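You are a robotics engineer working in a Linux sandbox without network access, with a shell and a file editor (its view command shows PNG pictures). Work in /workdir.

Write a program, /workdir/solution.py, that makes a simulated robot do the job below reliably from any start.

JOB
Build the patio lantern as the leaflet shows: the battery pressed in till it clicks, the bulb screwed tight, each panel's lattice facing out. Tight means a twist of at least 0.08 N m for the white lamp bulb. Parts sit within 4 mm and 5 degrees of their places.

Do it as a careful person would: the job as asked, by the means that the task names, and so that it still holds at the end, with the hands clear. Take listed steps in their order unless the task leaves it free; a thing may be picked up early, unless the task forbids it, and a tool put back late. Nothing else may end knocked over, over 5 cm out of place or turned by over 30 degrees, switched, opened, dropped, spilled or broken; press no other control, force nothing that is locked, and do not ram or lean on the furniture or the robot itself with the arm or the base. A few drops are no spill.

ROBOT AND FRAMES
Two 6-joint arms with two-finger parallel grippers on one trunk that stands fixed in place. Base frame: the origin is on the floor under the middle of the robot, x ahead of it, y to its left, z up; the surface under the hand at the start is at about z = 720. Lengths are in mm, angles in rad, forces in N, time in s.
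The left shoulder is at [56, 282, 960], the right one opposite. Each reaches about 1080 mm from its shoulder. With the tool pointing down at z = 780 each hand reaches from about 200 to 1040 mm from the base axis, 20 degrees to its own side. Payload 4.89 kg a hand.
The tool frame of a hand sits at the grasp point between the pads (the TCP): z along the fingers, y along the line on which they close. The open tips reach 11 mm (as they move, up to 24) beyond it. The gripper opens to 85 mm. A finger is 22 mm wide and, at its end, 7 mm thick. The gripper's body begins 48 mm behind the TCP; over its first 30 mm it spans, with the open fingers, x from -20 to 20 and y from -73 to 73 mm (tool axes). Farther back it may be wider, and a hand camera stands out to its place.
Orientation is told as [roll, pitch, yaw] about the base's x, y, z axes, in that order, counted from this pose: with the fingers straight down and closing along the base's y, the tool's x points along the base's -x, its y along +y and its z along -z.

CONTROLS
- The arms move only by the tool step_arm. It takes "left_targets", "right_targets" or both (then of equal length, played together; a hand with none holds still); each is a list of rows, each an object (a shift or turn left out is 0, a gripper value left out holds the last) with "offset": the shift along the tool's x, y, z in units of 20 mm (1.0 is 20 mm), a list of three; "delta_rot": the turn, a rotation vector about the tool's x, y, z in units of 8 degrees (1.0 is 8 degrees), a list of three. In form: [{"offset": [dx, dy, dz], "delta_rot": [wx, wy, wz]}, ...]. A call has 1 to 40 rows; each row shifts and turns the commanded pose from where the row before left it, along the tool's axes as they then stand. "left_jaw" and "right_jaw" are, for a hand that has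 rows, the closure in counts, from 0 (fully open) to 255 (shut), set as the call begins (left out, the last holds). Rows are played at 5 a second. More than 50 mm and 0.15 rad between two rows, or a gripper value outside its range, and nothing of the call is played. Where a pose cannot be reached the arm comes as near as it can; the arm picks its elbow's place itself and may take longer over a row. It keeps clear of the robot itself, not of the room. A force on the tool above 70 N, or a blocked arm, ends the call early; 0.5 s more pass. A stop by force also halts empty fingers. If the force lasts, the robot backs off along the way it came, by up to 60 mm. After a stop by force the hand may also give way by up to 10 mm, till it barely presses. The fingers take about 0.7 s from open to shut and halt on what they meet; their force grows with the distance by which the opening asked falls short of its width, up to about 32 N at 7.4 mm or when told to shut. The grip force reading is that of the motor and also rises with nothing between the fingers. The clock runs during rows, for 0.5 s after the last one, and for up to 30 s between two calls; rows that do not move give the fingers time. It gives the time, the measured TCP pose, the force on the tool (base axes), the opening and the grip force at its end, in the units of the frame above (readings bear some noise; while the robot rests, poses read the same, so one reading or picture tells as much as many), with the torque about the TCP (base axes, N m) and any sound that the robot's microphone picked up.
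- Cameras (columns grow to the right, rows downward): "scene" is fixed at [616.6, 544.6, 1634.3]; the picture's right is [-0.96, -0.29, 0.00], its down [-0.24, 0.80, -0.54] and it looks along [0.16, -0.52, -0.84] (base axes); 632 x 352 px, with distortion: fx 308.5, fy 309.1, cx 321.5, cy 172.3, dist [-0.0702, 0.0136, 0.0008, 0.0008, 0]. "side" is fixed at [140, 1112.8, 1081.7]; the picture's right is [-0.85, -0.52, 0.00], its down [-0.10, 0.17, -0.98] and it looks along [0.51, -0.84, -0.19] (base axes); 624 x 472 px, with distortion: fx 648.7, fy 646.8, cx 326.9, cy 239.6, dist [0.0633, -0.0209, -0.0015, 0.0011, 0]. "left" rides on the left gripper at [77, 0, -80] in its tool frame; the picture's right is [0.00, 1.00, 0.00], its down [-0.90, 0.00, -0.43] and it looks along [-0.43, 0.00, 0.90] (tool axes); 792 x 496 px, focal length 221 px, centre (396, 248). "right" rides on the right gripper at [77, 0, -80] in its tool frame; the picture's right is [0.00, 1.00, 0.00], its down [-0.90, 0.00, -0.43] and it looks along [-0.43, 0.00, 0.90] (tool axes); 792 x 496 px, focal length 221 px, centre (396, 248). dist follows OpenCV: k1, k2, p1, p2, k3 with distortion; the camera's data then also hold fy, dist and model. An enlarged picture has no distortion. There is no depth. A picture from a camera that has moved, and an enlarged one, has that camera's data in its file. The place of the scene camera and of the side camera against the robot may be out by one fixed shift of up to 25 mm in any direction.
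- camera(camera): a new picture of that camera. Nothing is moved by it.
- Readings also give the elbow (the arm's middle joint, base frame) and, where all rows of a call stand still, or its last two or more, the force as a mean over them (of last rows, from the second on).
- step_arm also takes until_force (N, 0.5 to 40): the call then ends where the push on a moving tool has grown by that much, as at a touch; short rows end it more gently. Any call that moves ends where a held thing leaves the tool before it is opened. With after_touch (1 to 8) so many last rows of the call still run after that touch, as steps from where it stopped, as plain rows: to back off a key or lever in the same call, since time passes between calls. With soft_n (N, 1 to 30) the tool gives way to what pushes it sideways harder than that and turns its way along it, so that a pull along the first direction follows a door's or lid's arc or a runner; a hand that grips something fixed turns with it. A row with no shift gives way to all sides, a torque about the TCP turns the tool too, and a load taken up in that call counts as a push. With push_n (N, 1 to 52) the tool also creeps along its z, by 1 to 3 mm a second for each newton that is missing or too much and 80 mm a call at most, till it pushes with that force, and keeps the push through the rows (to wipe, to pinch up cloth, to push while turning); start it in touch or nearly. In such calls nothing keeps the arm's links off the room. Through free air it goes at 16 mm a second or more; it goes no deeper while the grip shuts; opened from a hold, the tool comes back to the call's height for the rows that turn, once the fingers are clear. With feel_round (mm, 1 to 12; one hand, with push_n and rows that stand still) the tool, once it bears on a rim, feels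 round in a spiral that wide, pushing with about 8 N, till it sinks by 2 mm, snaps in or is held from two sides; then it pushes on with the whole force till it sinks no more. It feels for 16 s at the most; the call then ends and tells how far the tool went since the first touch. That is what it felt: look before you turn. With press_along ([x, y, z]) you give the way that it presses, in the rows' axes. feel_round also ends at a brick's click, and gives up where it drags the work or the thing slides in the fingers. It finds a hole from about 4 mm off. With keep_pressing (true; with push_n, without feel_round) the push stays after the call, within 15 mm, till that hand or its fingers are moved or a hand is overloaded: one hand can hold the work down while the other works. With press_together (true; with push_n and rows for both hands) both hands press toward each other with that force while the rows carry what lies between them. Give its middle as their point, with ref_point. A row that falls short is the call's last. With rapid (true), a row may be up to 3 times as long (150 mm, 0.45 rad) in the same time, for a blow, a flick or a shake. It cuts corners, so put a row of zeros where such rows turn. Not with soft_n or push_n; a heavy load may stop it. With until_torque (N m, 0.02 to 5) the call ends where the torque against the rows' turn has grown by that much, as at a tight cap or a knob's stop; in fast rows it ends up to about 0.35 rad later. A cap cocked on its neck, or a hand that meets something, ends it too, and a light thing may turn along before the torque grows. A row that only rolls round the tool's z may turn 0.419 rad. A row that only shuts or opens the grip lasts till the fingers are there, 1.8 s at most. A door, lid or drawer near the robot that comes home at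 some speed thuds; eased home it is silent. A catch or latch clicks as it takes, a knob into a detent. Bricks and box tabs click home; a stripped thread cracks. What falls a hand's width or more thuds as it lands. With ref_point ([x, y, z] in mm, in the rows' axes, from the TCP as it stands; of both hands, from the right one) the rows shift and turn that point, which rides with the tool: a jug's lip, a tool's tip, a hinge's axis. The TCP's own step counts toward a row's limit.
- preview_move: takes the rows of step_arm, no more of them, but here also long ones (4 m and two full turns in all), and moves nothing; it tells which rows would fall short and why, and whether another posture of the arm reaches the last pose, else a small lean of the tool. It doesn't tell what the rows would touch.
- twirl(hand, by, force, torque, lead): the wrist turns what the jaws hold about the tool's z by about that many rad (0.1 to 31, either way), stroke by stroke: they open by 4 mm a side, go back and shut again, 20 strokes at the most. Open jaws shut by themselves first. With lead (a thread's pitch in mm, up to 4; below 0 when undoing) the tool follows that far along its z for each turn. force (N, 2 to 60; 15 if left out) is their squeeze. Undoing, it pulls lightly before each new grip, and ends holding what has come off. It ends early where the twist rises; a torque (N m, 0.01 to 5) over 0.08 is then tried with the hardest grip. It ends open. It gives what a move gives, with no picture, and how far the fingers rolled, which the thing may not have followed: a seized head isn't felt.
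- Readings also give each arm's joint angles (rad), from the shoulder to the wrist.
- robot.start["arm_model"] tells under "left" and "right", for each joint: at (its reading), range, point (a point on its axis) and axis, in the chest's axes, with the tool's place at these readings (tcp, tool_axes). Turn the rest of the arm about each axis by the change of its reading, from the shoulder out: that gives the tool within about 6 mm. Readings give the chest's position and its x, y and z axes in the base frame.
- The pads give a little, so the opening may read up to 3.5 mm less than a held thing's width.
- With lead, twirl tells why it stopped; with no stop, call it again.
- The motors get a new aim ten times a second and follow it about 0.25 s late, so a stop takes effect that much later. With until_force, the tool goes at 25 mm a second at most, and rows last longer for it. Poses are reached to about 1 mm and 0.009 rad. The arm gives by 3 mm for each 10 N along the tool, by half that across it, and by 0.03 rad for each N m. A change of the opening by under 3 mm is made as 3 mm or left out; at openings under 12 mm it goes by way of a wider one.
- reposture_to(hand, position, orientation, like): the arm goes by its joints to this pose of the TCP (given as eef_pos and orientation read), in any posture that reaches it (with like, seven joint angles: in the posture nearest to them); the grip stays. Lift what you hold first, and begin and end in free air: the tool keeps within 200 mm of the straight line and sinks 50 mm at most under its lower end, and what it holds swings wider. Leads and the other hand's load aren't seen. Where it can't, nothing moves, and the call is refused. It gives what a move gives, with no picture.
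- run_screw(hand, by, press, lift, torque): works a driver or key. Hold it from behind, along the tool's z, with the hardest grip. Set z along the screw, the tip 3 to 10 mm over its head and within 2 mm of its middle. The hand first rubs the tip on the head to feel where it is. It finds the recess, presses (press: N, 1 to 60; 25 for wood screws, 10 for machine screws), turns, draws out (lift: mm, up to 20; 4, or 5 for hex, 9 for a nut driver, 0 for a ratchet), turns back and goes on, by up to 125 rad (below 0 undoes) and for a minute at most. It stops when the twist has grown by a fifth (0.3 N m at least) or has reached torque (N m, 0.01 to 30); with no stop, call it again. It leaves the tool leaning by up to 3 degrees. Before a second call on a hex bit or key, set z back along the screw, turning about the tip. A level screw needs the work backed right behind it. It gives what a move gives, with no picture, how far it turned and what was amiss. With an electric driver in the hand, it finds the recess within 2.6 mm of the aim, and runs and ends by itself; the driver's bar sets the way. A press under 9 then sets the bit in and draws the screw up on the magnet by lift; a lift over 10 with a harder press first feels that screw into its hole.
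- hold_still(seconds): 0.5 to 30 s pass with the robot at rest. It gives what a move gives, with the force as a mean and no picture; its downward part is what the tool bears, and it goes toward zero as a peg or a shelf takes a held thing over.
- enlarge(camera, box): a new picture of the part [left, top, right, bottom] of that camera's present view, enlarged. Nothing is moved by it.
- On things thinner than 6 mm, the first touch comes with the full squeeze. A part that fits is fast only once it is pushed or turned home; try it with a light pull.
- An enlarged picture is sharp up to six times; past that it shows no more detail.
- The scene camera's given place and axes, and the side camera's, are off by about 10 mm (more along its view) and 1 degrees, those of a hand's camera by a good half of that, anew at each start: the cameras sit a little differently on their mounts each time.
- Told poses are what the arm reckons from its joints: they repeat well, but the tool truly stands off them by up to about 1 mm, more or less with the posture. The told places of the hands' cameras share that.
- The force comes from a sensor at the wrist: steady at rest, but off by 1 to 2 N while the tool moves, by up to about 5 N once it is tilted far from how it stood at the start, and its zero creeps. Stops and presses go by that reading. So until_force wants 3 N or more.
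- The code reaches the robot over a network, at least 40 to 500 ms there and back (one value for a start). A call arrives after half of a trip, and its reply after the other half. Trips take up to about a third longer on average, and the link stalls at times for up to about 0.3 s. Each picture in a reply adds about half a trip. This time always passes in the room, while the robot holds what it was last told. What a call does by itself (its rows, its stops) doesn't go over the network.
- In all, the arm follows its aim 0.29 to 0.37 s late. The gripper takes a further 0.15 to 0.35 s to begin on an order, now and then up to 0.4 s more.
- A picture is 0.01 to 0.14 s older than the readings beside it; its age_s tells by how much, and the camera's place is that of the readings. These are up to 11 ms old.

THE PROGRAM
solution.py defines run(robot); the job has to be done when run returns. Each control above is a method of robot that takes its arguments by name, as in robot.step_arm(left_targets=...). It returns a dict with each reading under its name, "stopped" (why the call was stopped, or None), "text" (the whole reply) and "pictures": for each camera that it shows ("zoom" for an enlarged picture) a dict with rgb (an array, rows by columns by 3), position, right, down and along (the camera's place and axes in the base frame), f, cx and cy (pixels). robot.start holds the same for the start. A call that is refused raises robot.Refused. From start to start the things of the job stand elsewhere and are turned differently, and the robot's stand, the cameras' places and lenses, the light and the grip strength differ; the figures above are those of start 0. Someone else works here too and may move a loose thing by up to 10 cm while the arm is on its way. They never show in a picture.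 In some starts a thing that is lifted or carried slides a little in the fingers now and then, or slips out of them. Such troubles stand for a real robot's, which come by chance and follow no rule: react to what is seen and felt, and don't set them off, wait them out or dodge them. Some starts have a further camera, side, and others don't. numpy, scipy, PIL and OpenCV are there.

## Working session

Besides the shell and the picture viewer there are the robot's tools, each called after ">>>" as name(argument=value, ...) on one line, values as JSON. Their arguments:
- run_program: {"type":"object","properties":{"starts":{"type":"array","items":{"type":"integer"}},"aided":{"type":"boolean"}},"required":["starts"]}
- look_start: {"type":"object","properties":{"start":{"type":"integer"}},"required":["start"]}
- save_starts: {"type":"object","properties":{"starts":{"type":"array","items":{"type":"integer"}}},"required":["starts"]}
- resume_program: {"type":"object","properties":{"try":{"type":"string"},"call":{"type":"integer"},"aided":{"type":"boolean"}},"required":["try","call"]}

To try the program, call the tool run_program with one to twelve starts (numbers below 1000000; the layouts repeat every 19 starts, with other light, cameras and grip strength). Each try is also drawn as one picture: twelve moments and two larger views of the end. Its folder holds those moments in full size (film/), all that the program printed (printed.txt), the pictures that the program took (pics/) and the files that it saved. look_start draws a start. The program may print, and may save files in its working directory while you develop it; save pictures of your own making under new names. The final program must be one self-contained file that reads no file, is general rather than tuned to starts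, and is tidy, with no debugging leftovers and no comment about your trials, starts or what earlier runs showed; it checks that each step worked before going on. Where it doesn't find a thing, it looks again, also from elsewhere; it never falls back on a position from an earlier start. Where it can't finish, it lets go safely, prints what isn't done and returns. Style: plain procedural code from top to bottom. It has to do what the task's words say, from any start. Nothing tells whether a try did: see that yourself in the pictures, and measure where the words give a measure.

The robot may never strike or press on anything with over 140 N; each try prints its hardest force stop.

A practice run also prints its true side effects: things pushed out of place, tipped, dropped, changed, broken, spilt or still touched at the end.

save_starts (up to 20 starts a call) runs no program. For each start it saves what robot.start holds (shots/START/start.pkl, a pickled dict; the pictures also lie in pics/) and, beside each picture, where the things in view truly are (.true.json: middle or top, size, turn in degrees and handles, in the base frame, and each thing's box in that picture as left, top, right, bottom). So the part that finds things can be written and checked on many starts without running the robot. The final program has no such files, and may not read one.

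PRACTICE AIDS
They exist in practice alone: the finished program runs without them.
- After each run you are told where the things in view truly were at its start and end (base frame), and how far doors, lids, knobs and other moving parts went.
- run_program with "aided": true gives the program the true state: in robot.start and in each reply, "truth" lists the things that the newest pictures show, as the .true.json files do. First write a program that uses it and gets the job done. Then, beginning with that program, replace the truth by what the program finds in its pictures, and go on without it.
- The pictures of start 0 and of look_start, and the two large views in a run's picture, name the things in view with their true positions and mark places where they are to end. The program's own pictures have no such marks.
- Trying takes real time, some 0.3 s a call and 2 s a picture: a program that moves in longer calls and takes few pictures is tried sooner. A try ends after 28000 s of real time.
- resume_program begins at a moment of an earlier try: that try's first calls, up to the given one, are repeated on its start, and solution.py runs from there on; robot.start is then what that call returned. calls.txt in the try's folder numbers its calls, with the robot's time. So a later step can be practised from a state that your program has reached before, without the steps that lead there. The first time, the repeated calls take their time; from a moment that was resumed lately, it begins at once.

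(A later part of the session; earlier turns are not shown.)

```bash
cd /workdir && sed -n 421,810p src/p4_steps.py
```

```text
        seats = site @ np.array(SEATS[kind])[:, None] @ np.array([frame(z=turn) for turn in TURNS[kind]])
        tools = seats[:, :, None] @ grips
        sources = riders(cell, the(cell, kind + ' holder')) if kind in SLOTS else []
        fine = np.zeros((len(seats), max(len(sources), 1)), bool)
        for hand in SIDE:
            ends = [reachable(hand, raised(tools, rise).reshape(-1, 4, 4), spare) for rise in (0, DEPTH[kind] + HOVER + 5)]
            places = (ends[0] & ends[1]).reshape(tools.shape[:3]).any(1)
            picks = np.array([reachable(hand, lifted(thing, thing.pose @ grips, 50), 0.02) for thing in sources]
                             or [np.ones(len(grips), bool)])
            fine |= (places[:, None] & picks).any(-1)
        if not fine.all():
            return False
    return True


def fixtures(cell):
    return [thing for thing in cell.things if thing.kind in ('post holder', 'panel holder', 'leaflet')]


def well_placed(cell, site, spare, gap):
    """Whether a base at this pose stands on the table, with that much room round it and every seat in reach."""
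    rim = placed(site, outline('base'))
    return gaps(rim, fixtures(cell)).min() > gap and workable(cell, site, spare) and inside_table(cell, rim).min() > gap - 28


def choose_site(cell, base):
    """The nearest good pose to which the base can be slid."""
    fixed, rim = fixtures(cell), outline('base')
    ranked = []
    for dx in np.arange(-300, 61, 15.0):
        for dy in np.arange(-180, 181, 15.0):
            for turn in (0, 12, -12, 24, -24):
                site = shifted(base.pose @ frame(z=turn), (dx, dy, 0))
                crowding = gaps(placed(site, rim), [the(cell, 'roof')]).min() < 25
                ranked.append((np.hypot(dx, dy) + 2 * abs(turn) + 60 * crowding, site))
    for _, site in sorted(ranked, key=lambda entry: entry[0]):
        if not all(well_placed(cell, site @ frame(z=turn), 0.14, 42) for turn in (0, 6, -6)):
            continue
        if gaps(placed(line(base.pose, site, 15), rim), fixed).min() > min(8, gaps(placed(base.pose, rim), fixed).min() - 2):
            return site
    raise Setback('there is no place for the base from which the lantern can be built')


def drag_base(cell, base, site):
    """Slides the base over the table by its lamp holder."""
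    way = line(base.pose, site, 15)
    choices = []
    for hand in SIDE:
        for grip in top_grips('base'):
            tools = np.vstack([way @ grip.pose, raised(way[[0, -1]] @ grip.pose, 50)])
            if reachable(hand, tools).all() and np.ptp(joints_for(hand, tools)[:, 5]) < 3:
                gap = min(room(cell, hand, tools[:1], grip.opening, (base,), other_arm=False)[0],
                          room(cell, hand, tools, grip.opening, (base, *riders(cell, base)), other_arm=False).min())
                pull = abs(tools[0, :3, 1] @ (site - base.pose)[:3, 3]) / max(apart(site, base.pose)[0], 1)
                if gap > 8:
                    choices.append((grip.cost + strain(hand, tools).max() + max(25 - gap, 0) - 15 * pull, hand, grip))
    if not choices:
        raise Setback('the base cannot be taken hold of')
    _, hand, grip = min(choices, key=lambda choice: choice[0])
    reach_for(cell, hand, base, grip)
    go(cell, hand, raised(base.pose @ grip.pose, 8), 8)
    glide(cell, hand, raised(base.pose @ grip.pose, -8), 2, until_force=5)
    if abs(tool_pose(cell, hand)[2, 3] - (base.pose @ grip.pose)[2, 3] + 3) > 4:
        raise Setback('the fingers met something on the way to the base')
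    go(cell, hand, base.pose @ grip.pose, 4)
    close_on(cell, hand, base, grip)
    glide(cell, hand, raised(site @ base.grip, 1), 10)
    let_go(cell, hand)
    relocate(cell, base, frame((*base.pose[:2, 3], TABLE), z=heading(base.pose)))
    look_at(cell, hand, base, 18, 24)


def place_base(cell):
    """Brings the base to where the lantern can be built, after clearing its way."""
    base = the(cell, 'base')
    site = choose_site(cell, base)
    way = line(base.pose, site, 30)
    cell.reserved = [SimpleNamespace(kind='base', pose=pose) for pose in way]
    for kind in ('roof', 'battery', 'bulb'):
        thing = the(cell, kind)
        if thing.on is None and gaps(placed(thing.pose, outline(kind)), cell.reserved[1:]).min() < min(
                35, gaps(placed(thing.pose, outline(kind)), [base]).min() - 2):
            if not upright(thing):
                stand_up(cell, thing)
            elif not transfer(cell, thing, top_grips(kind), table_goal(cell, thing, attitude_of(thing), footprint(thing))):
                raise Setback(f'the {kind} cannot be moved out of the way')
    cell.reserved = []
    for _ in range(5):
        drag_base(cell, base, line(base.pose, site, 10)[:12][-1])
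        if well_placed(cell, base.pose, 0.06, 28):
            return
        site = choose_site(cell, base)
    raise Setback('the base did not come along all the way')


# ---------------------------------------------------------------- fitting the parts

def seat_goal(kind, host, seats):
    poses = np.array([host.pose @ seat @ frame(z=turn) for seat in seats for turn in TURNS[kind]])
    return SimpleNamespace(poses=poses, costs=np.zeros(len(poses)), hover=depth_in(host, kind) + HOVER, on=host)


def depth_in(host, kind):
    """How far above its seat a part first meets what it goes into."""
    return DEPTH[kind] if host.kind == 'base' else 2 * centre_of(host.kind)[2] - SLOTS[kind][0][2, 3]


def between_posts(cell, pose):
    """A panel's pose brought into line with the tops of its two posts."""
    first, second = [top_of(post) for post in posts_beside(cell, pose)]
    (x, y, _), (dx, dy, _) = (first + second) / 2, second - first
    return frame((x, y, pose[2, 3]), z=np.degrees(np.arctan2(dy, dx)))


def line_up(cell, hand, thing, host, seat):
    """Holds a part square and close over its seat, going by the pictures."""
    for attempt in range(6):
        views = look_at_load(cell, hand, thing, host)
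        wanted = raised(host.pose @ seat, depth_in(host, thing.kind) + 7)
        if (thing.kind, host.kind) == ('panel', 'base'):
            check_lantern(cell, views)
            look_at_grooves(cell, views, thing)
            wanted = between_posts(cell, wanted)
        distance, angle = apart(thing.pose, wanted)
        if not steer(cell, hand, thing, wanted, 5, rest=1, until_force=5):
            go(cell, hand, raised(tool_pose(cell, hand), 15), 5)
        elif distance < 1.4 + 0.15 * attempt and angle < 0.8 + 0.05 * attempt:
            return
    raise Setback(f'the {thing.kind} could not be lined up')


def standing_proud(thing, host, seat):
    """How far a part still has to go down."""
    return thing.pose[2, 3] - (host.pose @ seat)[2, 3]


def lower_in(cell, hand, thing, host, seat):
    """Lowers a part into its seat, feeling round if it catches on the rim, and tells whether it went in."""
    entry, short = depth_in(host, thing.kind), {'battery': 8, 'bulb': 7.5}.get(thing.kind, 1.5)
    glide(cell, hand, raised(cell.aim[hand], -min(18, entry + 7)), 2, until_force=4)
    for may_feel in (thing.kind != 'panel', False):
        if short < standing_proud(thing, host, seat) < entry - 3:
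            glide(cell, hand, raised(cell.aim[hand], -3 - standing_proud(thing, host, seat)), 5, until_force=8)
        if not may_feel or standing_proud(thing, host, seat) < max(short + 1, 4):
            break
        play(cell, hand, [STILL] * 2, push_n=8, feel_round=4)
    if standing_proud(thing, host, seat) > short:
        look_at_load(cell, hand, thing, host)
    return standing_proud(thing, host, seat) < (entry / 2 if thing.kind == 'panel' else short + 1)


def run_down_grooves(cell, hand, panel, base, seat):
    """Lowers a panel between its posts, seeing on the way that it does not force them apart; tells whether it went in."""
    glide(cell, hand, raised(cell.aim[hand], -18), 2, until_force=4)
    if standing_proud(panel, base, seat) > DEPTH['panel'] - 3:
        return False
    for proud in (70, -3):
        steer(cell, hand, panel, raised(base.pose @ seat, proud), 5, until_force=8)
        if standing_proud(panel, base, seat) > 1.5:
            parts_amiss(cell, look_at_load(cell, hand, panel, base))
            first, second = [top_of(post) for post in posts_beside(cell, panel.pose)]
            if norm(second - first) > 119.5 or standing_proud(panel, base, seat) > proud + 20:
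                return False
    return True


def insert(cell, hand, thing, goal):
    """Takes a held part to the best of a goal's seats and lowers it in; returns that seat."""
    host = goal.on
    if thing.kind == 'bulb':
        goal.costs = 30 * abs(joints_for(hand, goal.poses @ thing.grip)[:, 5] - 1.2 * SIDE[hand])
    seat = inv(host.pose) @ goal.poses[carry(cell, hand, thing, goal)]
    post_watcher(cell, host, goal.hover)
    lower = run_down_grooves if (thing.kind, host.kind) == ('panel', 'base') else lower_in
    for _ in range(3):
        line_up(cell, hand, thing, host, seat)
        if lower(cell, hand, thing, host, seat):
            return seat
        go(cell, hand, raised(tool_pose(cell, hand), depth_in(host, thing.kind) + 10 - standing_proud(thing, host, seat)), 3)
    raise Setback(f'the {thing.kind} does not go in')


def press_battery(cell, hand):
    for force in (22, 32, 42):
        play(cell, hand, [STILL] * 4, push_n=force)
        if cell.clicked:
            return
    raise Setback('the battery did not click')


def screw_bulb(cell, hand):
    play(cell, hand, [{'delta_rot': [0, 0, 1.5]}] * 10, push_n=6, until_torque=0.15)
    held_by(cell, hand).on = None
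    for _ in range(3):
        reply = take_reading(cell, cell.robot.twirl(hand=hand, by=25, lead=1.75, torque=0.15))
        rebase(cell, hand)
        if 'rose to the torque' in reply['text']:
            return
    raise Setback('the bulb did not come tight')


def confirm(cell, hand, thing, seat):
    """Sees that a part which was let go sits in its seat, and that it has upset no other."""
    base, fits = the(cell, 'base'), []
    thing.pose = base.pose @ seat
    views = look_with_both(cell, hand, [thing, base])
    for rises in (steps(1, 1), np.arange(4, 16)):
        thing.pose = base.pose @ seat
        shifts = np.outer(rises, UP)
        merit = fit_with_host(cell, views, thing, base, thing.pose, (0.8, 0.8, 2, 0.4, 0.4, 1), [frame()], shifts)[0]
        fits.append((merit, thing.pose, base.pose))
    merit, thing.pose, base_pose = max(fits, key=lambda fit: fit[0])
    relocate(cell, base, base_pose)
    if merit < FAIR or not take_as_fitted(cell, thing):
        thing.on = 'lost'
        raise Setback(f'the {thing.kind} does not sit right')
    if thing.kind != 'roof':
        check_lantern(cell, views)


def take_as_fitted(cell, thing):
    """Notes a part as fitted if it sits fast in one of its seats, and tells whether it does."""
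    base = the(cell, 'base')
    for seat in free_seats(cell, thing, base, SEATS[thing.kind]) if thing.fast else []:
        for turn in range(0, 360, 3) if thing.kind == 'bulb' else TURNS[thing.kind]:
            pose = base.pose @ seat @ frame(z=turn)
            distance, angle = apart(thing.pose, pose)
            if distance < 4 and abs(thing.pose[2, 3] - pose[2, 3]) < 3 and angle < 4:
                thing.on, thing.pose = base, pose
                return True
    return False


def seat_under(cell, thing):
    """The free seat, turned as the part is, at which a post or panel stands with its foot; or None."""
    base = the(cell, 'base')
    seats = [seat @ frame(z=turn) for seat in free_seats(cell, thing, base, SEATS[thing.kind]) for turn in TURNS[thing.kind]]
    near = [seat for seat in seats if thing.kind in SLOTS and apart(base.pose @ seat, thing.pose)[0] < 14]
    return min(near, key=lambda seat: apart(base.pose @ seat, thing.pose)[1], default=None)


def straighten(cell, post, seat):
    """Sets a post straight in its socket and pushes it home, without drawing it off the panels beside it."""
    base = the(cell, 'base')
    goal = SimpleNamespace(poses=np.array([base.pose @ seat]), costs=np.zeros(1), hover=50, on=base)
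    plan = plan_move(cell, post, top_grips('post'), goal)
    if not plan:
        raise Setback('no hand can get at the post')
    take_hold(cell, plan[0], post, plan[1])
    for proud in (standing_proud(post, base, seat) + 1, -3):
        steer(cell, plan[0], post, raised(base.pose @ seat, proud), 2, until_force=10)
    let_go(cell, plan[0])
    post_watcher(cell, base, 0)
    confirm(cell, plan[0], post, seat)


def install(cell, kind):
    """Takes the next part of a kind from wherever it is and fits it, the far seats first."""
    base = the(cell, 'base')
    thing = min((thing for thing in all_of(cell, kind) if thing.on is not base), key=lambda thing: (
        thing.on != cell.hand, seat_under(cell, thing) is None, thing.tries // 4, thing.on not in (None, 'lost'),
        -abs(thing.pose[1, 3])))
    thing.tries += 1
    if thing.on == 'lost':
        put_away(cell)
        find(cell, [thing])
        if take_as_fitted(cell, thing):
            return
    if kind == 'post' and thing.on is None and seat_under(cell, thing) is not None and undone(cell).count('panel') < 4:
        straighten(cell, thing, seat_under(cell, thing))
        return
    seats = [max(free_seats(cell, thing, base, SEATS[kind]), key=lambda seat: (base.pose @ seat)[0, 3])]
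    if thing.on != cell.hand or not can_land(cell, thing, seat_goal(kind, base, seats)):
        put_away(cell)
        plan = upright(thing) and plan_move(cell, thing, top_grips(kind), seat_goal(kind, base, seats))
        if not plan and kind != 'roof':
            (recover_panel if kind == 'panel' else stand_up)(cell, thing)
            plan = plan_move(cell, thing, top_grips(kind), seat_goal(kind, base, seats))
        if not plan:
            raise Setback(f'no hand can take the {kind} to its seat')
        pick_up(cell, plan[0], thing, plan[1])
    hand = cell.hand
    seat = insert(cell, hand, thing, seat_goal(kind, base, seats))
    if kind == 'battery':
        press_battery(cell, hand)
    elif kind == 'bulb':
        screw_bulb(cell, hand)
    thing.fast = True
    let_go(cell, hand)
    confirm(cell, hand, thing, seat)


def can_land(cell, thing, goal):
    """Whether a held part is held from above so that it can go straight to a goal."""
    grip = make_grip(thing.grip, thing.width, 0)
    return thing.grip[2, 2] < -0.8 and np.isfinite(landings(cell, cell.hand, thing, grip, goal)).any()


# ---------------------------------------------------------------- the job

def put_away(cell):
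    """Empties the working hand: a post or panel goes back into its holder if it can, anything else onto the table."""
    hand, thing = cell.hand, held_by(cell, cell.hand)
    if thing is None:
        return
    attitudes = (frame(), attitude_of(thing))[thing.kind == 'panel':]
    goals = [holder_goal(cell, thing)] if thing.kind in SLOTS and cell.setbacks < 6 else []
    goals += [table_goal(cell, thing, attitude, footprint(thing)) for attitude in attitudes]
    for goal in goals:
        if len(goal.poses) and np.isfinite(landings(cell, hand, thing, make_grip(thing.grip, thing.width, 0), goal)).any():
            (stow if goal.on else set_down)(cell, hand, thing, goal)
            return
    raise Setback(f'there is no place to put the {thing.kind} down')


def unload(cell):
    """Lowers whatever is still held till it bears on something, and lets go."""
    hand = cell.hand
    if held_by(cell, hand):
        glide(cell, hand, raised(cell.aim[hand], TABLE - cell.aim[hand][2, 3]), 5, until_force=4)
        let_go(cell, hand)


def get_clear(cell):
    """Draws the working hand up out of whatever it was at."""
    hand, thing = cell.hand, held_by(cell, cell.hand)
    rebase(cell, hand)
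    if thing is None and cell.shut[hand]:
        set_jaws(cell, hand, min(opening_of(cell, hand) + 20, 85))
    load = load_of(thing.kind, thing.grip) if thing else None
    if room(cell, hand, cell.aim[hand][None], opening_of(cell, hand), load=load, other_arm=False)[0] < 40:
        follow(cell, hand, thinned(ascent(hand, cell.aim[hand], cell.aim[hand][2, 3] + 30)), rest=1)


def forget(cell):
    """Has everything that rests on the table looked for afresh."""
    for thing in cell.things:
        if thing.on is None:
            thing.on = 'lost'


def undone(cell):
    """The parts that are not yet fitted, in the leaflet's order."""
    return [thing.kind for kind in SEATS for thing in all_of(cell, kind) if thing.on is not the(cell, 'base')]


def set_up(robot):
    """All that the program knows: the hands' state, the cameras' mounts, the table and the things, not yet found."""
    cell = SimpleNamespace(
        robot=robot, reading=robot.start, setbacks=0, clicked=False,
        hand='left', watcher=None, aim={}, shut={hand: False for hand in SIDE},
        calibrated=set(), mount_error={hand: np.eye(4) for hand in SIDE},
        table=np.array([[0, 0, -1000.0]]), wood={}, things=[], reserved=[])
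    for hand in SIDE:
        rebase(cell, hand)
    for kind in ('base', 'leaflet', 'panel holder', 'post holder', 'roof', 'battery', 'bulb'):
        add_thing(cell, kind, frame(), 'lost')
    for kind, slots in SLOTS.items():
        for slot in slots:
            add_thing(cell, kind, slot @ LEAN[kind], the(cell, kind + ' holder'))
    return cell


def run(robot):
    cell = set_up(robot)
    for _ in range(70):
        if not undone(cell) or cell.setbacks == 12:
            break
        try:
            if cell.setbacks:
                get_clear(cell)
            if cell.setbacks in (3, 6, 9):
                forget(cell)
            survey(cell)
            if 'bulb' in undone(cell) and not well_placed(cell, the(cell, 'base').pose, 0.06, 28):
                put_away(cell)
                place_base(cell)
            install(cell, undone(cell)[0])
            cell.setbacks = 0
        except (Setback, robot.Refused) as trouble:
            print(f'Setback: {trouble}.')
            cell.setbacks += 1
    for step in (get_clear, survey, put_away, unload, lambda cell: park(cell, 'left'), lambda cell: park(cell, 'right')):
        try:
            step(cell)
        except (Setback, robot.Refused) as trouble:
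            print(f'Setback: {trouble}.')
    print(f'Not fitted: {", ".join(undone(cell))}.' if undone(cell) else 'The lantern is built.')
```

```bash
cd /workdir && sed -n 1,290p src/p3b_looking.py
```

```text
# ---------------------------------------------------------------- finding things

# The ways a thing can rest on the table, each with the turn about the vertical that leaves it looking alike.
RESTING = {
    'base': [(frame(), 90)],
    'roof': [(frame(), 90)],
    'leaflet': [(frame(y=30), 360)],
    'post holder': [(frame(), 180)],
    'panel holder': [(frame(), 180)],
    'battery': [(frame((0, 18, 11), x=90), 180), (frame(), 180), (frame((-18, 0, 30), y=90), 180)],
    'bulb': [(frame((0, 37, 18), x=90), 180), (frame(), 5)],
    'post': [(frame((0, 78, 10), x=90), 180), (frame(), 90)],
    'panel': [(frame((0, 69.5, 2.15), x=90), 180)],
}
# Place, yaw and lean from which the left hand looks over the table; the right one's are mirrored.
LOOKOUTS = [((620, 200, 1230), 0, 8), ((850, 200, 1060), 0, 10), ((730, 420, 1120), -75, 5), ((520, 220, 1080), 0, 10)]
FAIR = 0.6
STAGES = ((3000, 12, 5), (1500, 24, 4), (700, 40, 3), (300, 80, 2), (150, 150, 1.5), (80, 200, 1))


def tints(cell, view, points):
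    """How much redder, brighter and bluer than the table the picture is at these points."""
    red, green, blue = np.log((values_at(view, view.rgb, points) + 8) / (cell.wood[view.hand] + 8)).T
    return red - green, green, blue - green


def table_seen(cell, view):
    """Notes the table's colour in a wide view and returns the points of that colour that join the table's middle."""
    spots = grid(np.arange(560, 900, 15.0), np.arange(-500, 500, 15.0), [TABLE])
    cell.wood[view.hand] = np.median(values_at(view, view.rgb, spots[in_picture(view, spots)]), 0)
    xs, ys = np.arange(330, 1300, 3.0), np.arange(-800, 800, 3.0)
    spots = grid(xs, ys, [TABLE])
    redder, brighter, bluer = tints(cell, view, spots)
    wooden = in_picture(view, spots) & (abs(redder) < 0.1) & (brighter > -0.6) & (bluer < 0.1)
    wooden = cv2.morphologyEx(wooden.reshape(len(xs), -1).astype(np.uint8), cv2.MORPH_OPEN, np.ones((11, 11)))
    labels = cv2.connectedComponents(wooden)[1].ravel()
    middle = (labels > 0) & (abs(spots[:, 0] - 750) < 150) & (abs(spots[:, 1]) < 450)
    return spots[np.isin(labels, labels[middle]), :2]


def map_table(cell):
    """Notes the table's outline as the lines that bound it."""
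    man_lookout(cell, LOOKOUTS[0])
    views = [view_from(cell, hand, cell.robot.camera(camera=hand)['pictures'][hand]) for hand in SIDE]
    corners = cv2.convexHull(np.float32(np.vstack([table_seen(cell, view) for view in views])))
    cell.table = ConvexHull(cv2.approxPolyDP(corners, 3, True)[:, 0]).equations


def likely_spots(cell, view, thing, height):
    """Free places on the table where the colour at that height could be the thing's."""
    step = 4.0 if thing.kind in ('battery', 'bulb', 'post') else 8.0
    spots = grid(np.arange(330, 1150, step), np.arange(-800, 800, step), [TABLE + height])
    spots = spots[in_picture(view, spots) & (inside_table(cell, spots) > 0)]
    spots = spots[unhidden(cell, view, spots + 20 * UP)]
    redder, brighter, bluer = tints(cell, view, spots)
    spots = spots[{'battery': redder < -0.15, 'bulb': (brighter > 0) & (bluer > 0.04), 'post': brighter < -0.25}.get(
        thing.kind, np.ones(len(spots), bool))]
    return spots[gaps(spots, besides(cell, thing)) > 8] - (0, 0, height)


def candidates(cell, view, thing):
    """The poses on the table in which a thing's edges best suit a view, each after its merit."""
    found = []
    for attitude, period in RESTING[thing.kind]:
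        relocate(cell, thing, attitude)
        edges = np.vstack([edges_of(part, np.array([0, 0, 2000.0])) for part in [thing] + riders(cell, thing)])
        edges = edges[(edges[:, 2] > 1) | (thing.kind == 'leaflet')]
        spots = likely_spots(cell, view, thing, 0 if thing.kind == 'leaflet' else middle_of(thing)[2])
        yaws = steps(15, 2.5) if thing.kind == 'leaflet' else range(0, 360 if riders(cell, thing) else period, 5)
        turns = [frame(z=yaw) for yaw in yaws]
        if len(spots):
            merits = scores(view, edges, combined(turns, spots), 3).reshape(len(turns), -1) / len(edges)
            for _ in range(40):
                i, j = np.unravel_index(np.argmax(merits), merits.shape)
                shifts = spots[j] + grid(steps(8, 2), steps(8, 2), [0])
                near = combined([turns[i] @ frame(z=yaw) for yaw in steps(4, 1)], shifts)
                finer = scores(view, edges, near, 1.5) / len(edges)
                found.append((finer.max(), near[np.argmax(finer)] @ attitude))
                merits[:, norm(spots - spots[j], axis=1) < 20] = -1
    return sorted(found, key=lambda entry: -entry[0])[:5]


def close_up(cell, hand, things, margin=15):
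    parts = things + [rider for thing in things for rider in riders(cell, thing)]
    return picture_of(cell, hand, np.vstack([placed(part.pose, outline(part.kind)) for part in parts]), margin)


def fit_resting(cell, view, thing, reach, swing=6):
    """Fits a thing that rests within so many mm and degrees of its noted pose, and tells how well."""
    turns = [frame(z=yaw) for yaw in steps(swing, 1.5)]
    nudge(cell, [view], thing, frame(middle_of(thing)), turns, grid(steps(reach, 1.5), steps(reach, 1.5), [0]))
    doubt = (3, 3, 0.3, 0.05, 0.05, 3) if view.hand in cell.calibrated else (8, 8, 8, 1.5, 1.5, 3)
    return refine(cell, [view], [(thing, frame(middle_of(thing)), doubt)])[0]


def turned_round(thing, angle):
    """A thing's pose turned about the vertical through its middle."""
    return frame(middle_of(thing), z=angle) @ frame(-middle_of(thing)) @ thing.pose


def best_of(cell, view, thing, poses, reach):
    """Fits a thing from each of these poses, keeps the best fit and tells how good it is."""
    fits = []
    for pose in poses:
        relocate(cell, thing, pose)
        fits.append((fit_resting(cell, view, thing, reach), thing.pose))
    merit, pose = max(fits, key=lambda fit: fit[0])
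    relocate(cell, thing, pose)
    return merit


def right_way_round(cell, view, thing):
    """Tries the poses that look much like a thing's noted one: turned round, or one slot further."""
    turns = {'base': QUARTERS, 'bulb': (0, 180), 'panel holder': (0, 180)}.get(thing.kind, (0,))
    shifts = (0, 61, -61) if 'holder' in thing.kind else (0,)
    return best_of(cell, view, thing, [turned_round(thing, turn) @ frame((0, by, 0)) for turn in turns for by in shifts], 9)


def face_shown(view, thing, across, levels):
    """Which broad side of a thing is turned to a view, and a grid of points on it; None if seen too flat."""
    eye = placed(inv(thing.pose), view.pose[None, :3, 3])[0] - centre_of(thing.kind)
    if abs(eye[1]) < 0.25 * norm(eye):
        return 0, None
    side = np.sign(eye[1])
    return side, placed(thing.pose, grid(across, [side * SOLIDS[thing.kind][0][1][1]], levels))


def lattice_vote(cell, view, panel):
    """1 if a view shows the lattice on the side where it is noted, -1 if on the other, else 0."""
    side, points = face_shown(view, panel, steps(40, 2), np.arange(36, 124, 2.0))
    if side:
        rows = [points + rise * panel.pose[:3, 2] for rise in (-6, 0, 6)]
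        shown = np.all([in_picture(view, row) & unhidden(cell, view, row) for row in rows], 0)
        if shown.sum() > 200:
            below, here, above = [tints(cell, view, row[shown])[1] for row in rows]
            barred = np.percentile(abs(here - (below + above) / 2), 60) > 0.06
            return -side if barred else side
    return 0


def label_vote(view, battery):
    """Positive if a view shows the battery's large lettering toward its noted top, negative if toward its foot."""
    levels = np.r_[np.arange(5, 12), np.arange(25, 32)]
    side, points = face_shown(view, battery, steps(24, 0.5), levels)
    if not side:
        return 0
    rows = values_at(view, view.rgb, points)[:, 0].reshape(-1, len(levels))
    lower, upper = cv2.GaussianBlur(rows, (1, 0), 0, sigmaY=1.5).std(0).reshape(2, -1).mean(1)
    return upper - lower


def tell_sides(cell, views, thing):
    """Settles what the edges leave open: a battery's top, and a panel's lattice side."""
    if thing.kind == 'battery' and sum(label_vote(view, thing) for view in views) < 0:
        thing.pose = upended(thing.kind, thing.pose)
    for panel in [thing] + riders(cell, thing):
        if panel.kind == 'panel' and sum(lattice_vote(cell, view, panel) for view in views) < 0:
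            panel.pose = panel.pose @ frame(z=180)


def search(cell, views, thing):
    """Looks for a lost thing all over the table, and takes a close-up to bear it out."""
    last, ranked = thing.pose, []
    masked = [unexplained(cell, view, thing) for view in views]
    found = [(view, *entry) for view in masked for entry in candidates(cell, view, thing)]
    thing.on = None
    for view, merit, pose in found:
        relocate(cell, thing, pose)
        right_way_round(cell, view, thing)
        hits, count = edges_met(cell, [view], thing)
        ranked.append((merit + hits / (count + 20), view.hand, thing.pose))
    for _, hand, pose in sorted(ranked, key=lambda entry: -entry[0])[:2]:
        relocate(cell, thing, pose)
        view = close_up(cell, hand, [thing], 20)
        if right_way_round(cell, view, thing) > FAIR:
            tell_sides(cell, [view] + views, thing)
            return
    thing.on = 'lost'
    relocate(cell, thing, last)


def turns_about(vectors):
    """Poses for a stack of rotation vectors in degrees."""
    poses = np.tile(np.eye(4), (len(vectors), 1, 1))
    poses[:, :3, :3] = Rotation.from_rotvec(np.radians(vectors)).as_matrix()
    return poses


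def tumbles(kind, dice, count):
    """Ways in which a fallen part may be turned about its middle: flat on a side, or tipped up from there."""
    sides = np.array([shifted(attitude, -attitude[:3, 3]) for attitude, _ in RESTING[kind]])
    spin = np.where(dice.random(count) < 0.7, 90 * dice.integers(0, 4, count), dice.uniform(0, 360, count))
    tip = np.where(dice.random(count) < 0.3, 0, np.minimum(abs(dice.normal(0, 42, count)), 90))
    yaw = dice.uniform(0, 360, count)
    turns = [turns_about(np.outer(angles, axis)) for angles, axis in ((yaw, UP), (tip, (1, 0, 0)), (spin, UP))]
    return turns[0] @ turns[1] @ turns[2] @ sides[dice.integers(0, len(sides), count)]


def climb(views, kind, poses, stages, let_down=None):
    """Jolts poses of a part's middle, stage by stage, toward those that best suit the views; returns the part's poses.

    A stage is how many poses are kept, how often each is jolted, and by how much.
    """
    dice, centre = np.random.default_rng(0), centre_of(kind)
    edges = edges_of(SimpleNamespace(kind=kind, pose=frame(-centre)), np.array([0, 2000.0, 0]))
    edges, merits = edges[dice.permutation(len(edges))[:48]], np.zeros(len(poses))
    for count, tries, blur in ((len(poses), 1, stages[0][2]),) + stages:
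        poses = np.repeat(poses[np.argsort(-merits)[:count]], tries, 0)
        if tries > 1:
            jolts = dice.normal(0, blur, (len(poses), 6)) * (np.arange(len(poses)) % tries > 0)[:, None]
            poses = shifted(poses @ turns_about(1.2 * jolts[:, 3:]), jolts[:, :3])
        for some in np.array_split(poses, len(poses) // 5000 + 1) if let_down else ():
            let_down(some, 25 - 5 * blur)
        merits = sum(scores(view, edges, poses, blur) for view in views).reshape(count, -1)
        poses, merits = poses.reshape(count, -1, 4, 4)[np.arange(count), merits.argmax(1)], merits.max(1)
    kept = []
    for pose in poses[np.argsort(-merits)]:
        if all(norm(pose[:3, 3] - other[:3, 3]) > 6 for other in kept):
            kept.append(pose)
    return [pose @ frame(-centre) for pose in kept]


def fallen_poses(cell, views, thing, spot):
    """The poses in which a part best suits the views, resting on whatever is there round a spot."""
    dice, ticks, corners = np.random.default_rng(thing.tries), steps(360, 3), outline(thing.kind) - centre_of(thing.kind)
    ground = heights(cell, spot + grid(ticks, ticks, [0]), besides(cell, thing)).reshape(len(ticks), -1)
    ground = cv2.erode(ground, np.ones((3, 3)))

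    def let_down(poses, sunk):
        points = placed(poses, corners)
        cells = np.clip(np.rint((points[..., :2] - spot[:2] - ticks[0]) / 3).astype(int), 0, len(ticks) - 1)
        aloft = (points[..., 2] - ground[cells[..., 0], cells[..., 1]]).min(1)
        poses[:, 2, 3] += np.clip(aloft, -sunk, 0) - aloft

    poses = shifted(tumbles(thing.kind, dice, 400000), spot + dice.normal(0, 85, (400000, 3)) * (1, 1, 0))
    return climb(views, thing.kind, poses, STAGES, let_down)[:10]


def stuck_poses(cell, views, thing):
    """The poses in which a part best suits the views when it stands in a free seat or holder slot, or is stuck there."""
    dice, found = np.random.default_rng(thing.tries), []
    for host, seats in [(the(cell, 'base'), SEATS)] + [(holder, SLOTS) for holder in all_of(cell, thing.kind + ' holder')]:
        for seat in free_seats(cell, thing, host, seats[thing.kind]):
            tilts = turns_about(dice.normal(0, 1, (4000, 3)) * dice.uniform(0, 9, (4000, 1)) * (1, 1, 0.2))
            poses = shifted(host.pose @ seat @ tilts @ frame(centre_of(thing.kind)), dice.exponential(6, (4000, 1)) * UP)
            found += [host.pose @ seat] + climb(views, thing.kind, poses, STAGES[4:])[:1]
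    return found


def locate(cell, views, thing, spot):
    """Notes the pose round a spot that the views bear out best for a lost part, if there is one."""
    masked, fits = [unexplained(cell, view, thing) for view in views], [(0, thing.pose)]
    fallen, stuck = fallen_poses(cell, masked, thing, spot), stuck_poses(cell, views, thing)
    if thing.kind == 'bulb':
        fallen += [upended('bulb', pose) for pose in fallen]
    thing.on = None
    for poses, shown, least in ((fallen, masked, FAIR), (stuck, views, FAIR + 0.1)):
        for pose in poses:
            thing.pose = pose
            refine(cell, shown, [(thing, frame(middle_of(thing)), (3, 3, 3, 3, 3, 3))])
            hits, count = edges_met(cell, shown, thing)
            fits.append((hits - least * count - 10, thing.pose))
    merit, thing.pose = max(fits, key=lambda fit: fit[0])
    thing.on = None if merit > 0 else 'lost'


def look_round(cell, thing):
    """Looks for a lost part from several sides, all round the place where it was last."""
    hand, last, spot = cell.hand, thing.pose, middle_of(thing) * (1, 1, 0) + (TABLE + 50) * UP
    park(cell, OTHER[hand])
    views = []
    for yaw, lean, height in ((-70, 25, 1020), (0, 28, 1020), (70, 25, 1020), (0, -5, 1060)):
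        tool = vantage(cell, hand, spot, yaw * SIDE[hand], lean, height)
        if tool is not None:
            travel(cell, hand, tool)
            views.append(picture_of(cell, hand, spot[None], 220))
    if views:
        locate(cell, views, thing, spot)
    if thing.on is None:
        # A part that toppled has its foot toward the place where it came down.
        toppled = norm(thing.pose[:2, 3] - last[:2, 3]) > norm(upended(thing.kind, thing.pose)[:2, 3] - last[:2, 3])
        if thing.kind in SLOTS and (thing.pose[2, 2] < 0 if abs(thing.pose[2, 2]) > 0.6 else toppled):
            thing.pose = upended(thing.kind, thing.pose)
        tell_sides(cell, views + [close_up(cell, hand, [thing])], thing)


def man_lookout(cell, lookout):
    (x, y, z), yaw, lean = lookout
    for hand, side in SIDE.items():
```

```bash
cd /workdir && sed -n 291,520p src/p3b_looking.py
```

```text
        travel(cell, hand, pointing((x, y * side, z), yaw * side, lean))


def find(cell, things, hands=tuple(SIDE)):
    """Looks round where a part was last, and then over the table from one lookout after the other."""
    for thing in things:
        if thing.kind in SEATS and thing.pose[2, 3] > 0 and not held_by(cell, cell.hand):
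            look_round(cell, thing)
    for lookout in LOOKOUTS:
        missing = [thing for thing in things if thing.on == 'lost']
        if missing:
            man_lookout(cell, lookout)
            field = grid((460, 1000), (-180, 560), (TABLE, TABLE + 160))
            views = [picture_of(cell, hand, field * (1, SIDE[hand], 1)) for hand in hands]
            for thing in missing:
                search(cell, views, thing)
    missing = [thing.kind for thing in things if thing.on == 'lost']
    if missing:
        raise Setback(f'the {" and the ".join(missing)} cannot be seen anywhere')


def vantage(cell, hand, point, yaw, lean, height):
    """The pose of that turn and height from which a hand best sees a point, or None."""
    camera = pointing((0, 0, height), yaw, lean) @ MOUNT
    sight = camera[:3, :3] @ (0, -0.25, 1)
    ideal = pointing(point - camera[:3, 3] - sight * (point[2] - camera[2, 3]) / sight[2] + (0, 0, height), yaw, lean)
    shifts = np.array(sorted(grid(steps(160, 20), steps(160, 20), [0]), key=norm))
    tools = shifted(np.tile(ideal, (len(shifts), 1, 1)), shifts)
    fine = reachable(hand, tools, 0.15) & (room(cell, hand, tools, 85) > 30)
    return tools[np.argmax(fine)] if fine.any() else None


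def solve_mount(sightings, base_pose):
    """The camera's mounting error and the base's pose that explain some sightings, and the worst miss in mm.

    A sighting is the camera's told pose and the base's pose as seen from the camera.
    """
    points = np.array(corners_of(78, 78, 30))
    start = frame((*base_pose[:2, 3], TABLE), z=heading(base_pose))
    doubt = np.r_[4, 4, 9, np.radians([0.7] * 3), 30, 30, 0.3, np.radians([0.02, 0.02, 5])]

    def misses(unknown):
        error, pose = screw(unknown[:6] * doubt[:6]), start @ screw(unknown[6:] * doubt[6:])
        seen = np.array([placed(sighting, points) for _, sighting in sightings])
        expected = np.array([placed(inv(told @ error) @ pose, points) for told, _ in sightings])
        return expected[..., :2] / expected[..., 2:] * seen[..., 2:] - seen[..., :2]

    def residuals(unknown):
        shifts = misses(unknown).mean(1, keepdims=True)
        return np.r_[((misses(unknown) - shifts) / 0.12).ravel(), (shifts / 0.5).ravel(), unknown]

    unknown = least_squares(residuals, np.zeros(12)).x
    return screw(unknown[:6] * doubt[:6]), start @ screw(unknown[6:] * doubt[6:]), abs(misses(unknown)).max()


def agreeing(sightings, base_pose):
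    """As many of some sightings as bear each other out."""
    while solve_mount(sightings, base_pose)[2] > 1.8:
        fewer = [sightings[:i] + sightings[i + 1:] for i in range(len(sightings))]
        sightings = min(fewer, key=lambda some: solve_mount(some, base_pose)[2])
    return sightings


def calibrate(cell, hand):
    """Works out how a hand's camera really sits, by looking at the base from all round."""
    base, sightings, kept = the(cell, 'base'), [], []
    base.on = 'lost'
    find(cell, [base], [hand])
    take_hand(cell, hand)
    for yaw, lean, height in ((0, 20, 1100), (-65, 0, 960), (-130, 10, 990), (0, -10, 960), (65, 10, 960), (130, -10, 1020)):
        tool = vantage(cell, hand, middle_of(base), (yaw + 12 * cell.setbacks) * SIDE[hand], lean, height)
        if tool is None:
            continue
        travel(cell, hand, tool)
        view, before = close_up(cell, hand, [base], 25), base.pose
        if best_of(cell, view, base, [raised(before, rise) for rise in steps(12, 4)], 18) > 0.75:
            sightings.append((view.pose @ inv(cell.mount_error[hand]), inv(view.pose) @ base.pose))
            kept = agreeing(sightings, base.pose)
            cell.mount_error[hand], base.pose, _ = solve_mount(kept, base.pose)
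        else:
            base.pose = before
    if len(kept) < 4:
        raise Setback(f'the {hand} camera did not get a good look at the base')
    cell.calibrated.add(hand)


def survey(cell):
    """Finds the table and everything on it, but for parts that were lost on the way to their seats."""
    for hand in SIDE:
        if hand not in cell.calibrated:
            if not cell.wood:
                map_table(cell)
            calibrate(cell, hand)
            if len(cell.calibrated) == 2:
                map_table(cell)
    find(cell, [thing for thing in cell.things if thing.on == 'lost' and not thing.tries])


def look_at(cell, hand, thing, reach=12, swing=6):
    """Fits a resting thing anew from where the hand is; what is not there any more counts as lost."""
    missing = thing.on or thing
    view = close_up(cell, hand, [missing], 20)
    if fit_resting(cell, view, missing, reach, swing) > FAIR:
        if thing is missing:
            return
        nudge(cell, [view], thing, thing.pose, [frame(x=lean) for lean in steps(7, 0.5)], np.zeros((1, 3)))
        if refine(cell, [view], [(thing, thing.pose, (1, 1, 0.3, 1, 1, 3))])[0] > FAIR:
            return
        missing = thing
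    missing.on = 'lost'
    raise Setback(f'the {missing.kind} is not where it was')


def look_with_both(cell, hand, things):
    return [close_up(cell, either, things) for either in (hand, OTHER[hand])]


def fit_with_host(cell, views, thing, host, pivot, doubt, turns, shifts):
    """Fits a part, and the thing that it goes into, to both hands' views; tells how well for each.

    The other hand's view is first brought into line with the working hand's, on whichever of the two that sees well.
    """
    own, other = views
    sideways = grid(steps(6, 1), steps(6, 1), [0])
    searches = [(host, frame(), [frame()], sideways), (thing, pivot, turns, shifts, 1.0)][not host:]
    if host:
        searches = searches if len(edges_seen(cell, own, host)) > 60 else searches[::-1]
        nudge(cell, [own], *searches[0])
        slip = best_move(cell, [other], searches[0][0], frame(), [frame()], sideways @ other.pose[:3, :3].T)
        other.pose = inv(slip) @ other.pose
    nudge(cell, views, *searches[-1])
    movers = [(thing, pivot, doubt)] + ([(host, host.pose, (1.5, 1.5, 0.5, 0.05, 0.05, 0.7))] if host else [])
    merits = refine(cell, views, movers)
    if thing.kind == 'panel' and merits[0] > FAIR:
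        tell_sides(cell, views, thing)
    return merits


def fit_load(cell, hand, thing, host):
    """Fits a held part wherever it may have slid to, and notes its grip if it is seen well; returns views and merits."""
    tool, before, slid = tool_pose(cell, hand), thing.pose, overhang(thing) - thing.first_overhang
    swing, aside = {'bulb': (0, 3), 'panel': (7.5, 9)}.get(thing.kind, (6, 3))
    turns = [frame(y=turn) for turn in steps(swing, 1.5)]
    axes = (squared(tool, tool[:3, 2], -UP) if tool[2, 2] < -0.7 else tool)[:3, :3]
    shifts = grid(steps(aside, 1), steps(2, 1), np.arange(-7 - max(slid, 0), max(30 - slid, 8))) @ axes.T
    views, doubt = look_with_both(cell, hand, [thing, host or thing]), (2, 0.8, 2, 0.6, 0.5 + swing / 3, 1)
    merits = fit_with_host(cell, views, thing, host, tool, doubt, turns, shifts)
    if merits[0] < 0.45:
        thing.pose = before
    thing.grip = inv(thing.pose) @ tool
    return views, merits


def look_at_load(cell, hand, thing, host=None):
    """Measures how a part sits in the fingers, and where that is against the thing it goes into; returns the views."""
    before = thing.pose
    views, merits = fit_load(cell, hand, thing, host)
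    if merits[0] < 0.45:
        raise Setback(f'the {thing.kind} is not seen well in the fingers')
    if host and merits[1] < 0.55:
        host.on = 'lost'
        raise Setback(f'the {host.kind} is not where it was')
    if apart(before, thing.pose)[1] > 90:
        raise Setback('the lattice faces the other way')
    return views


def hangs_loose(cell, hand, thing):
    """Whether a held part is seen to have slid out to the finger tips; if not, its grip stays as noted."""
    pose, grip = thing.pose, thing.grip
    merits = fit_load(cell, hand, thing, None)[1]
    if merits[0] > FAIR and overhang(thing) > thing.first_overhang + 12 and apart(pose, thing.pose)[1] < 90:
        return True
    thing.pose, thing.grip = pose, grip
    return False


def fit_fitted(cell, views, part):
    """Fits a post or panel of the lantern by itself, trying whether a post leans if it is not seen as noted."""
    fits, noted = [], part.pose
    for leans in (0, 6)[:1 + (part.kind == 'post')]:
        part.pose = noted
        nudge(cell, views, part, noted, turns_about(grid(steps(leans, 0.5), steps(leans, 0.5), [0])), np.zeros((1, 3)))
        merit = refine(cell, views, [(part, part.pose, (0.8, 0.8, 0.3, 0.4, 0.4, 1))])[0]
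        if merit > 0.65 and not leans:
            return merit
        fits.append((merit - 0.1 * bool(leans), merit, part.pose))
    _, merit, part.pose = max(fits, key=lambda fit: fit[0])
    return merit


def parts_amiss(cell, views):
    """The posts and panels of the lantern that are seen to lean, or not to be there."""
    parts = [part for part in riders(cell, the(cell, 'base')) if part.kind in SLOTS and edges_met(cell, views, part)[1] > 45]
    return [part for part in parts if fit_fitted(cell, views, part) < 0.45 or part.pose[2, 2] < np.cos(np.radians(3.5))]


def check_lantern(cell, views):
    """Has a post or panel that seems out of its place looked into, unless that was done twice already."""
    for part in parts_amiss(cell, views):
        if part.alarms < 2:
            part.on, part.alarms = 'lost', part.alarms + 1
            raise Setback(f'a {part.kind} is out of its place')


def posts_beside(cell, pose):
    """The two posts nearest to a panel's pose, in the order of its x axis."""
    nearest = sorted(all_of(cell, 'post'), key=lambda post: apart(post.pose, pose)[0])[:2]
    return sorted(nearest, key=lambda post: post.pose[:3, 3] @ pose[:3, 0])


def top_of(post):
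    return placed(post.pose, 2 * centre_of('post')[None])[0]


def look_at_grooves(cell, views, panel):
    """Measures in close-ups where a held panel's foot is against the tops of its two posts."""
    corners = placed(panel.pose, np.array([(-51.5, 0, 0), (51.5, 0, 0)]))
    close = [picture_of(cell, view.hand, corners, 25) for view in views]
    for closer, view in zip(close, views):
        closer.pose = view.pose
    posts = [(post, frame(top_of(post)), (1, 1, 0.3, 0.1, 0.1, 1)) for post in posts_beside(cell, panel.pose)]
    refine(cell, close, [(panel, panel.pose, (1.5, 0.7, 1, 0.1, 0.2, 0.5))] + posts)
    panel.grip = inv(panel.pose) @ tool_pose(cell, views[0].hand)
```

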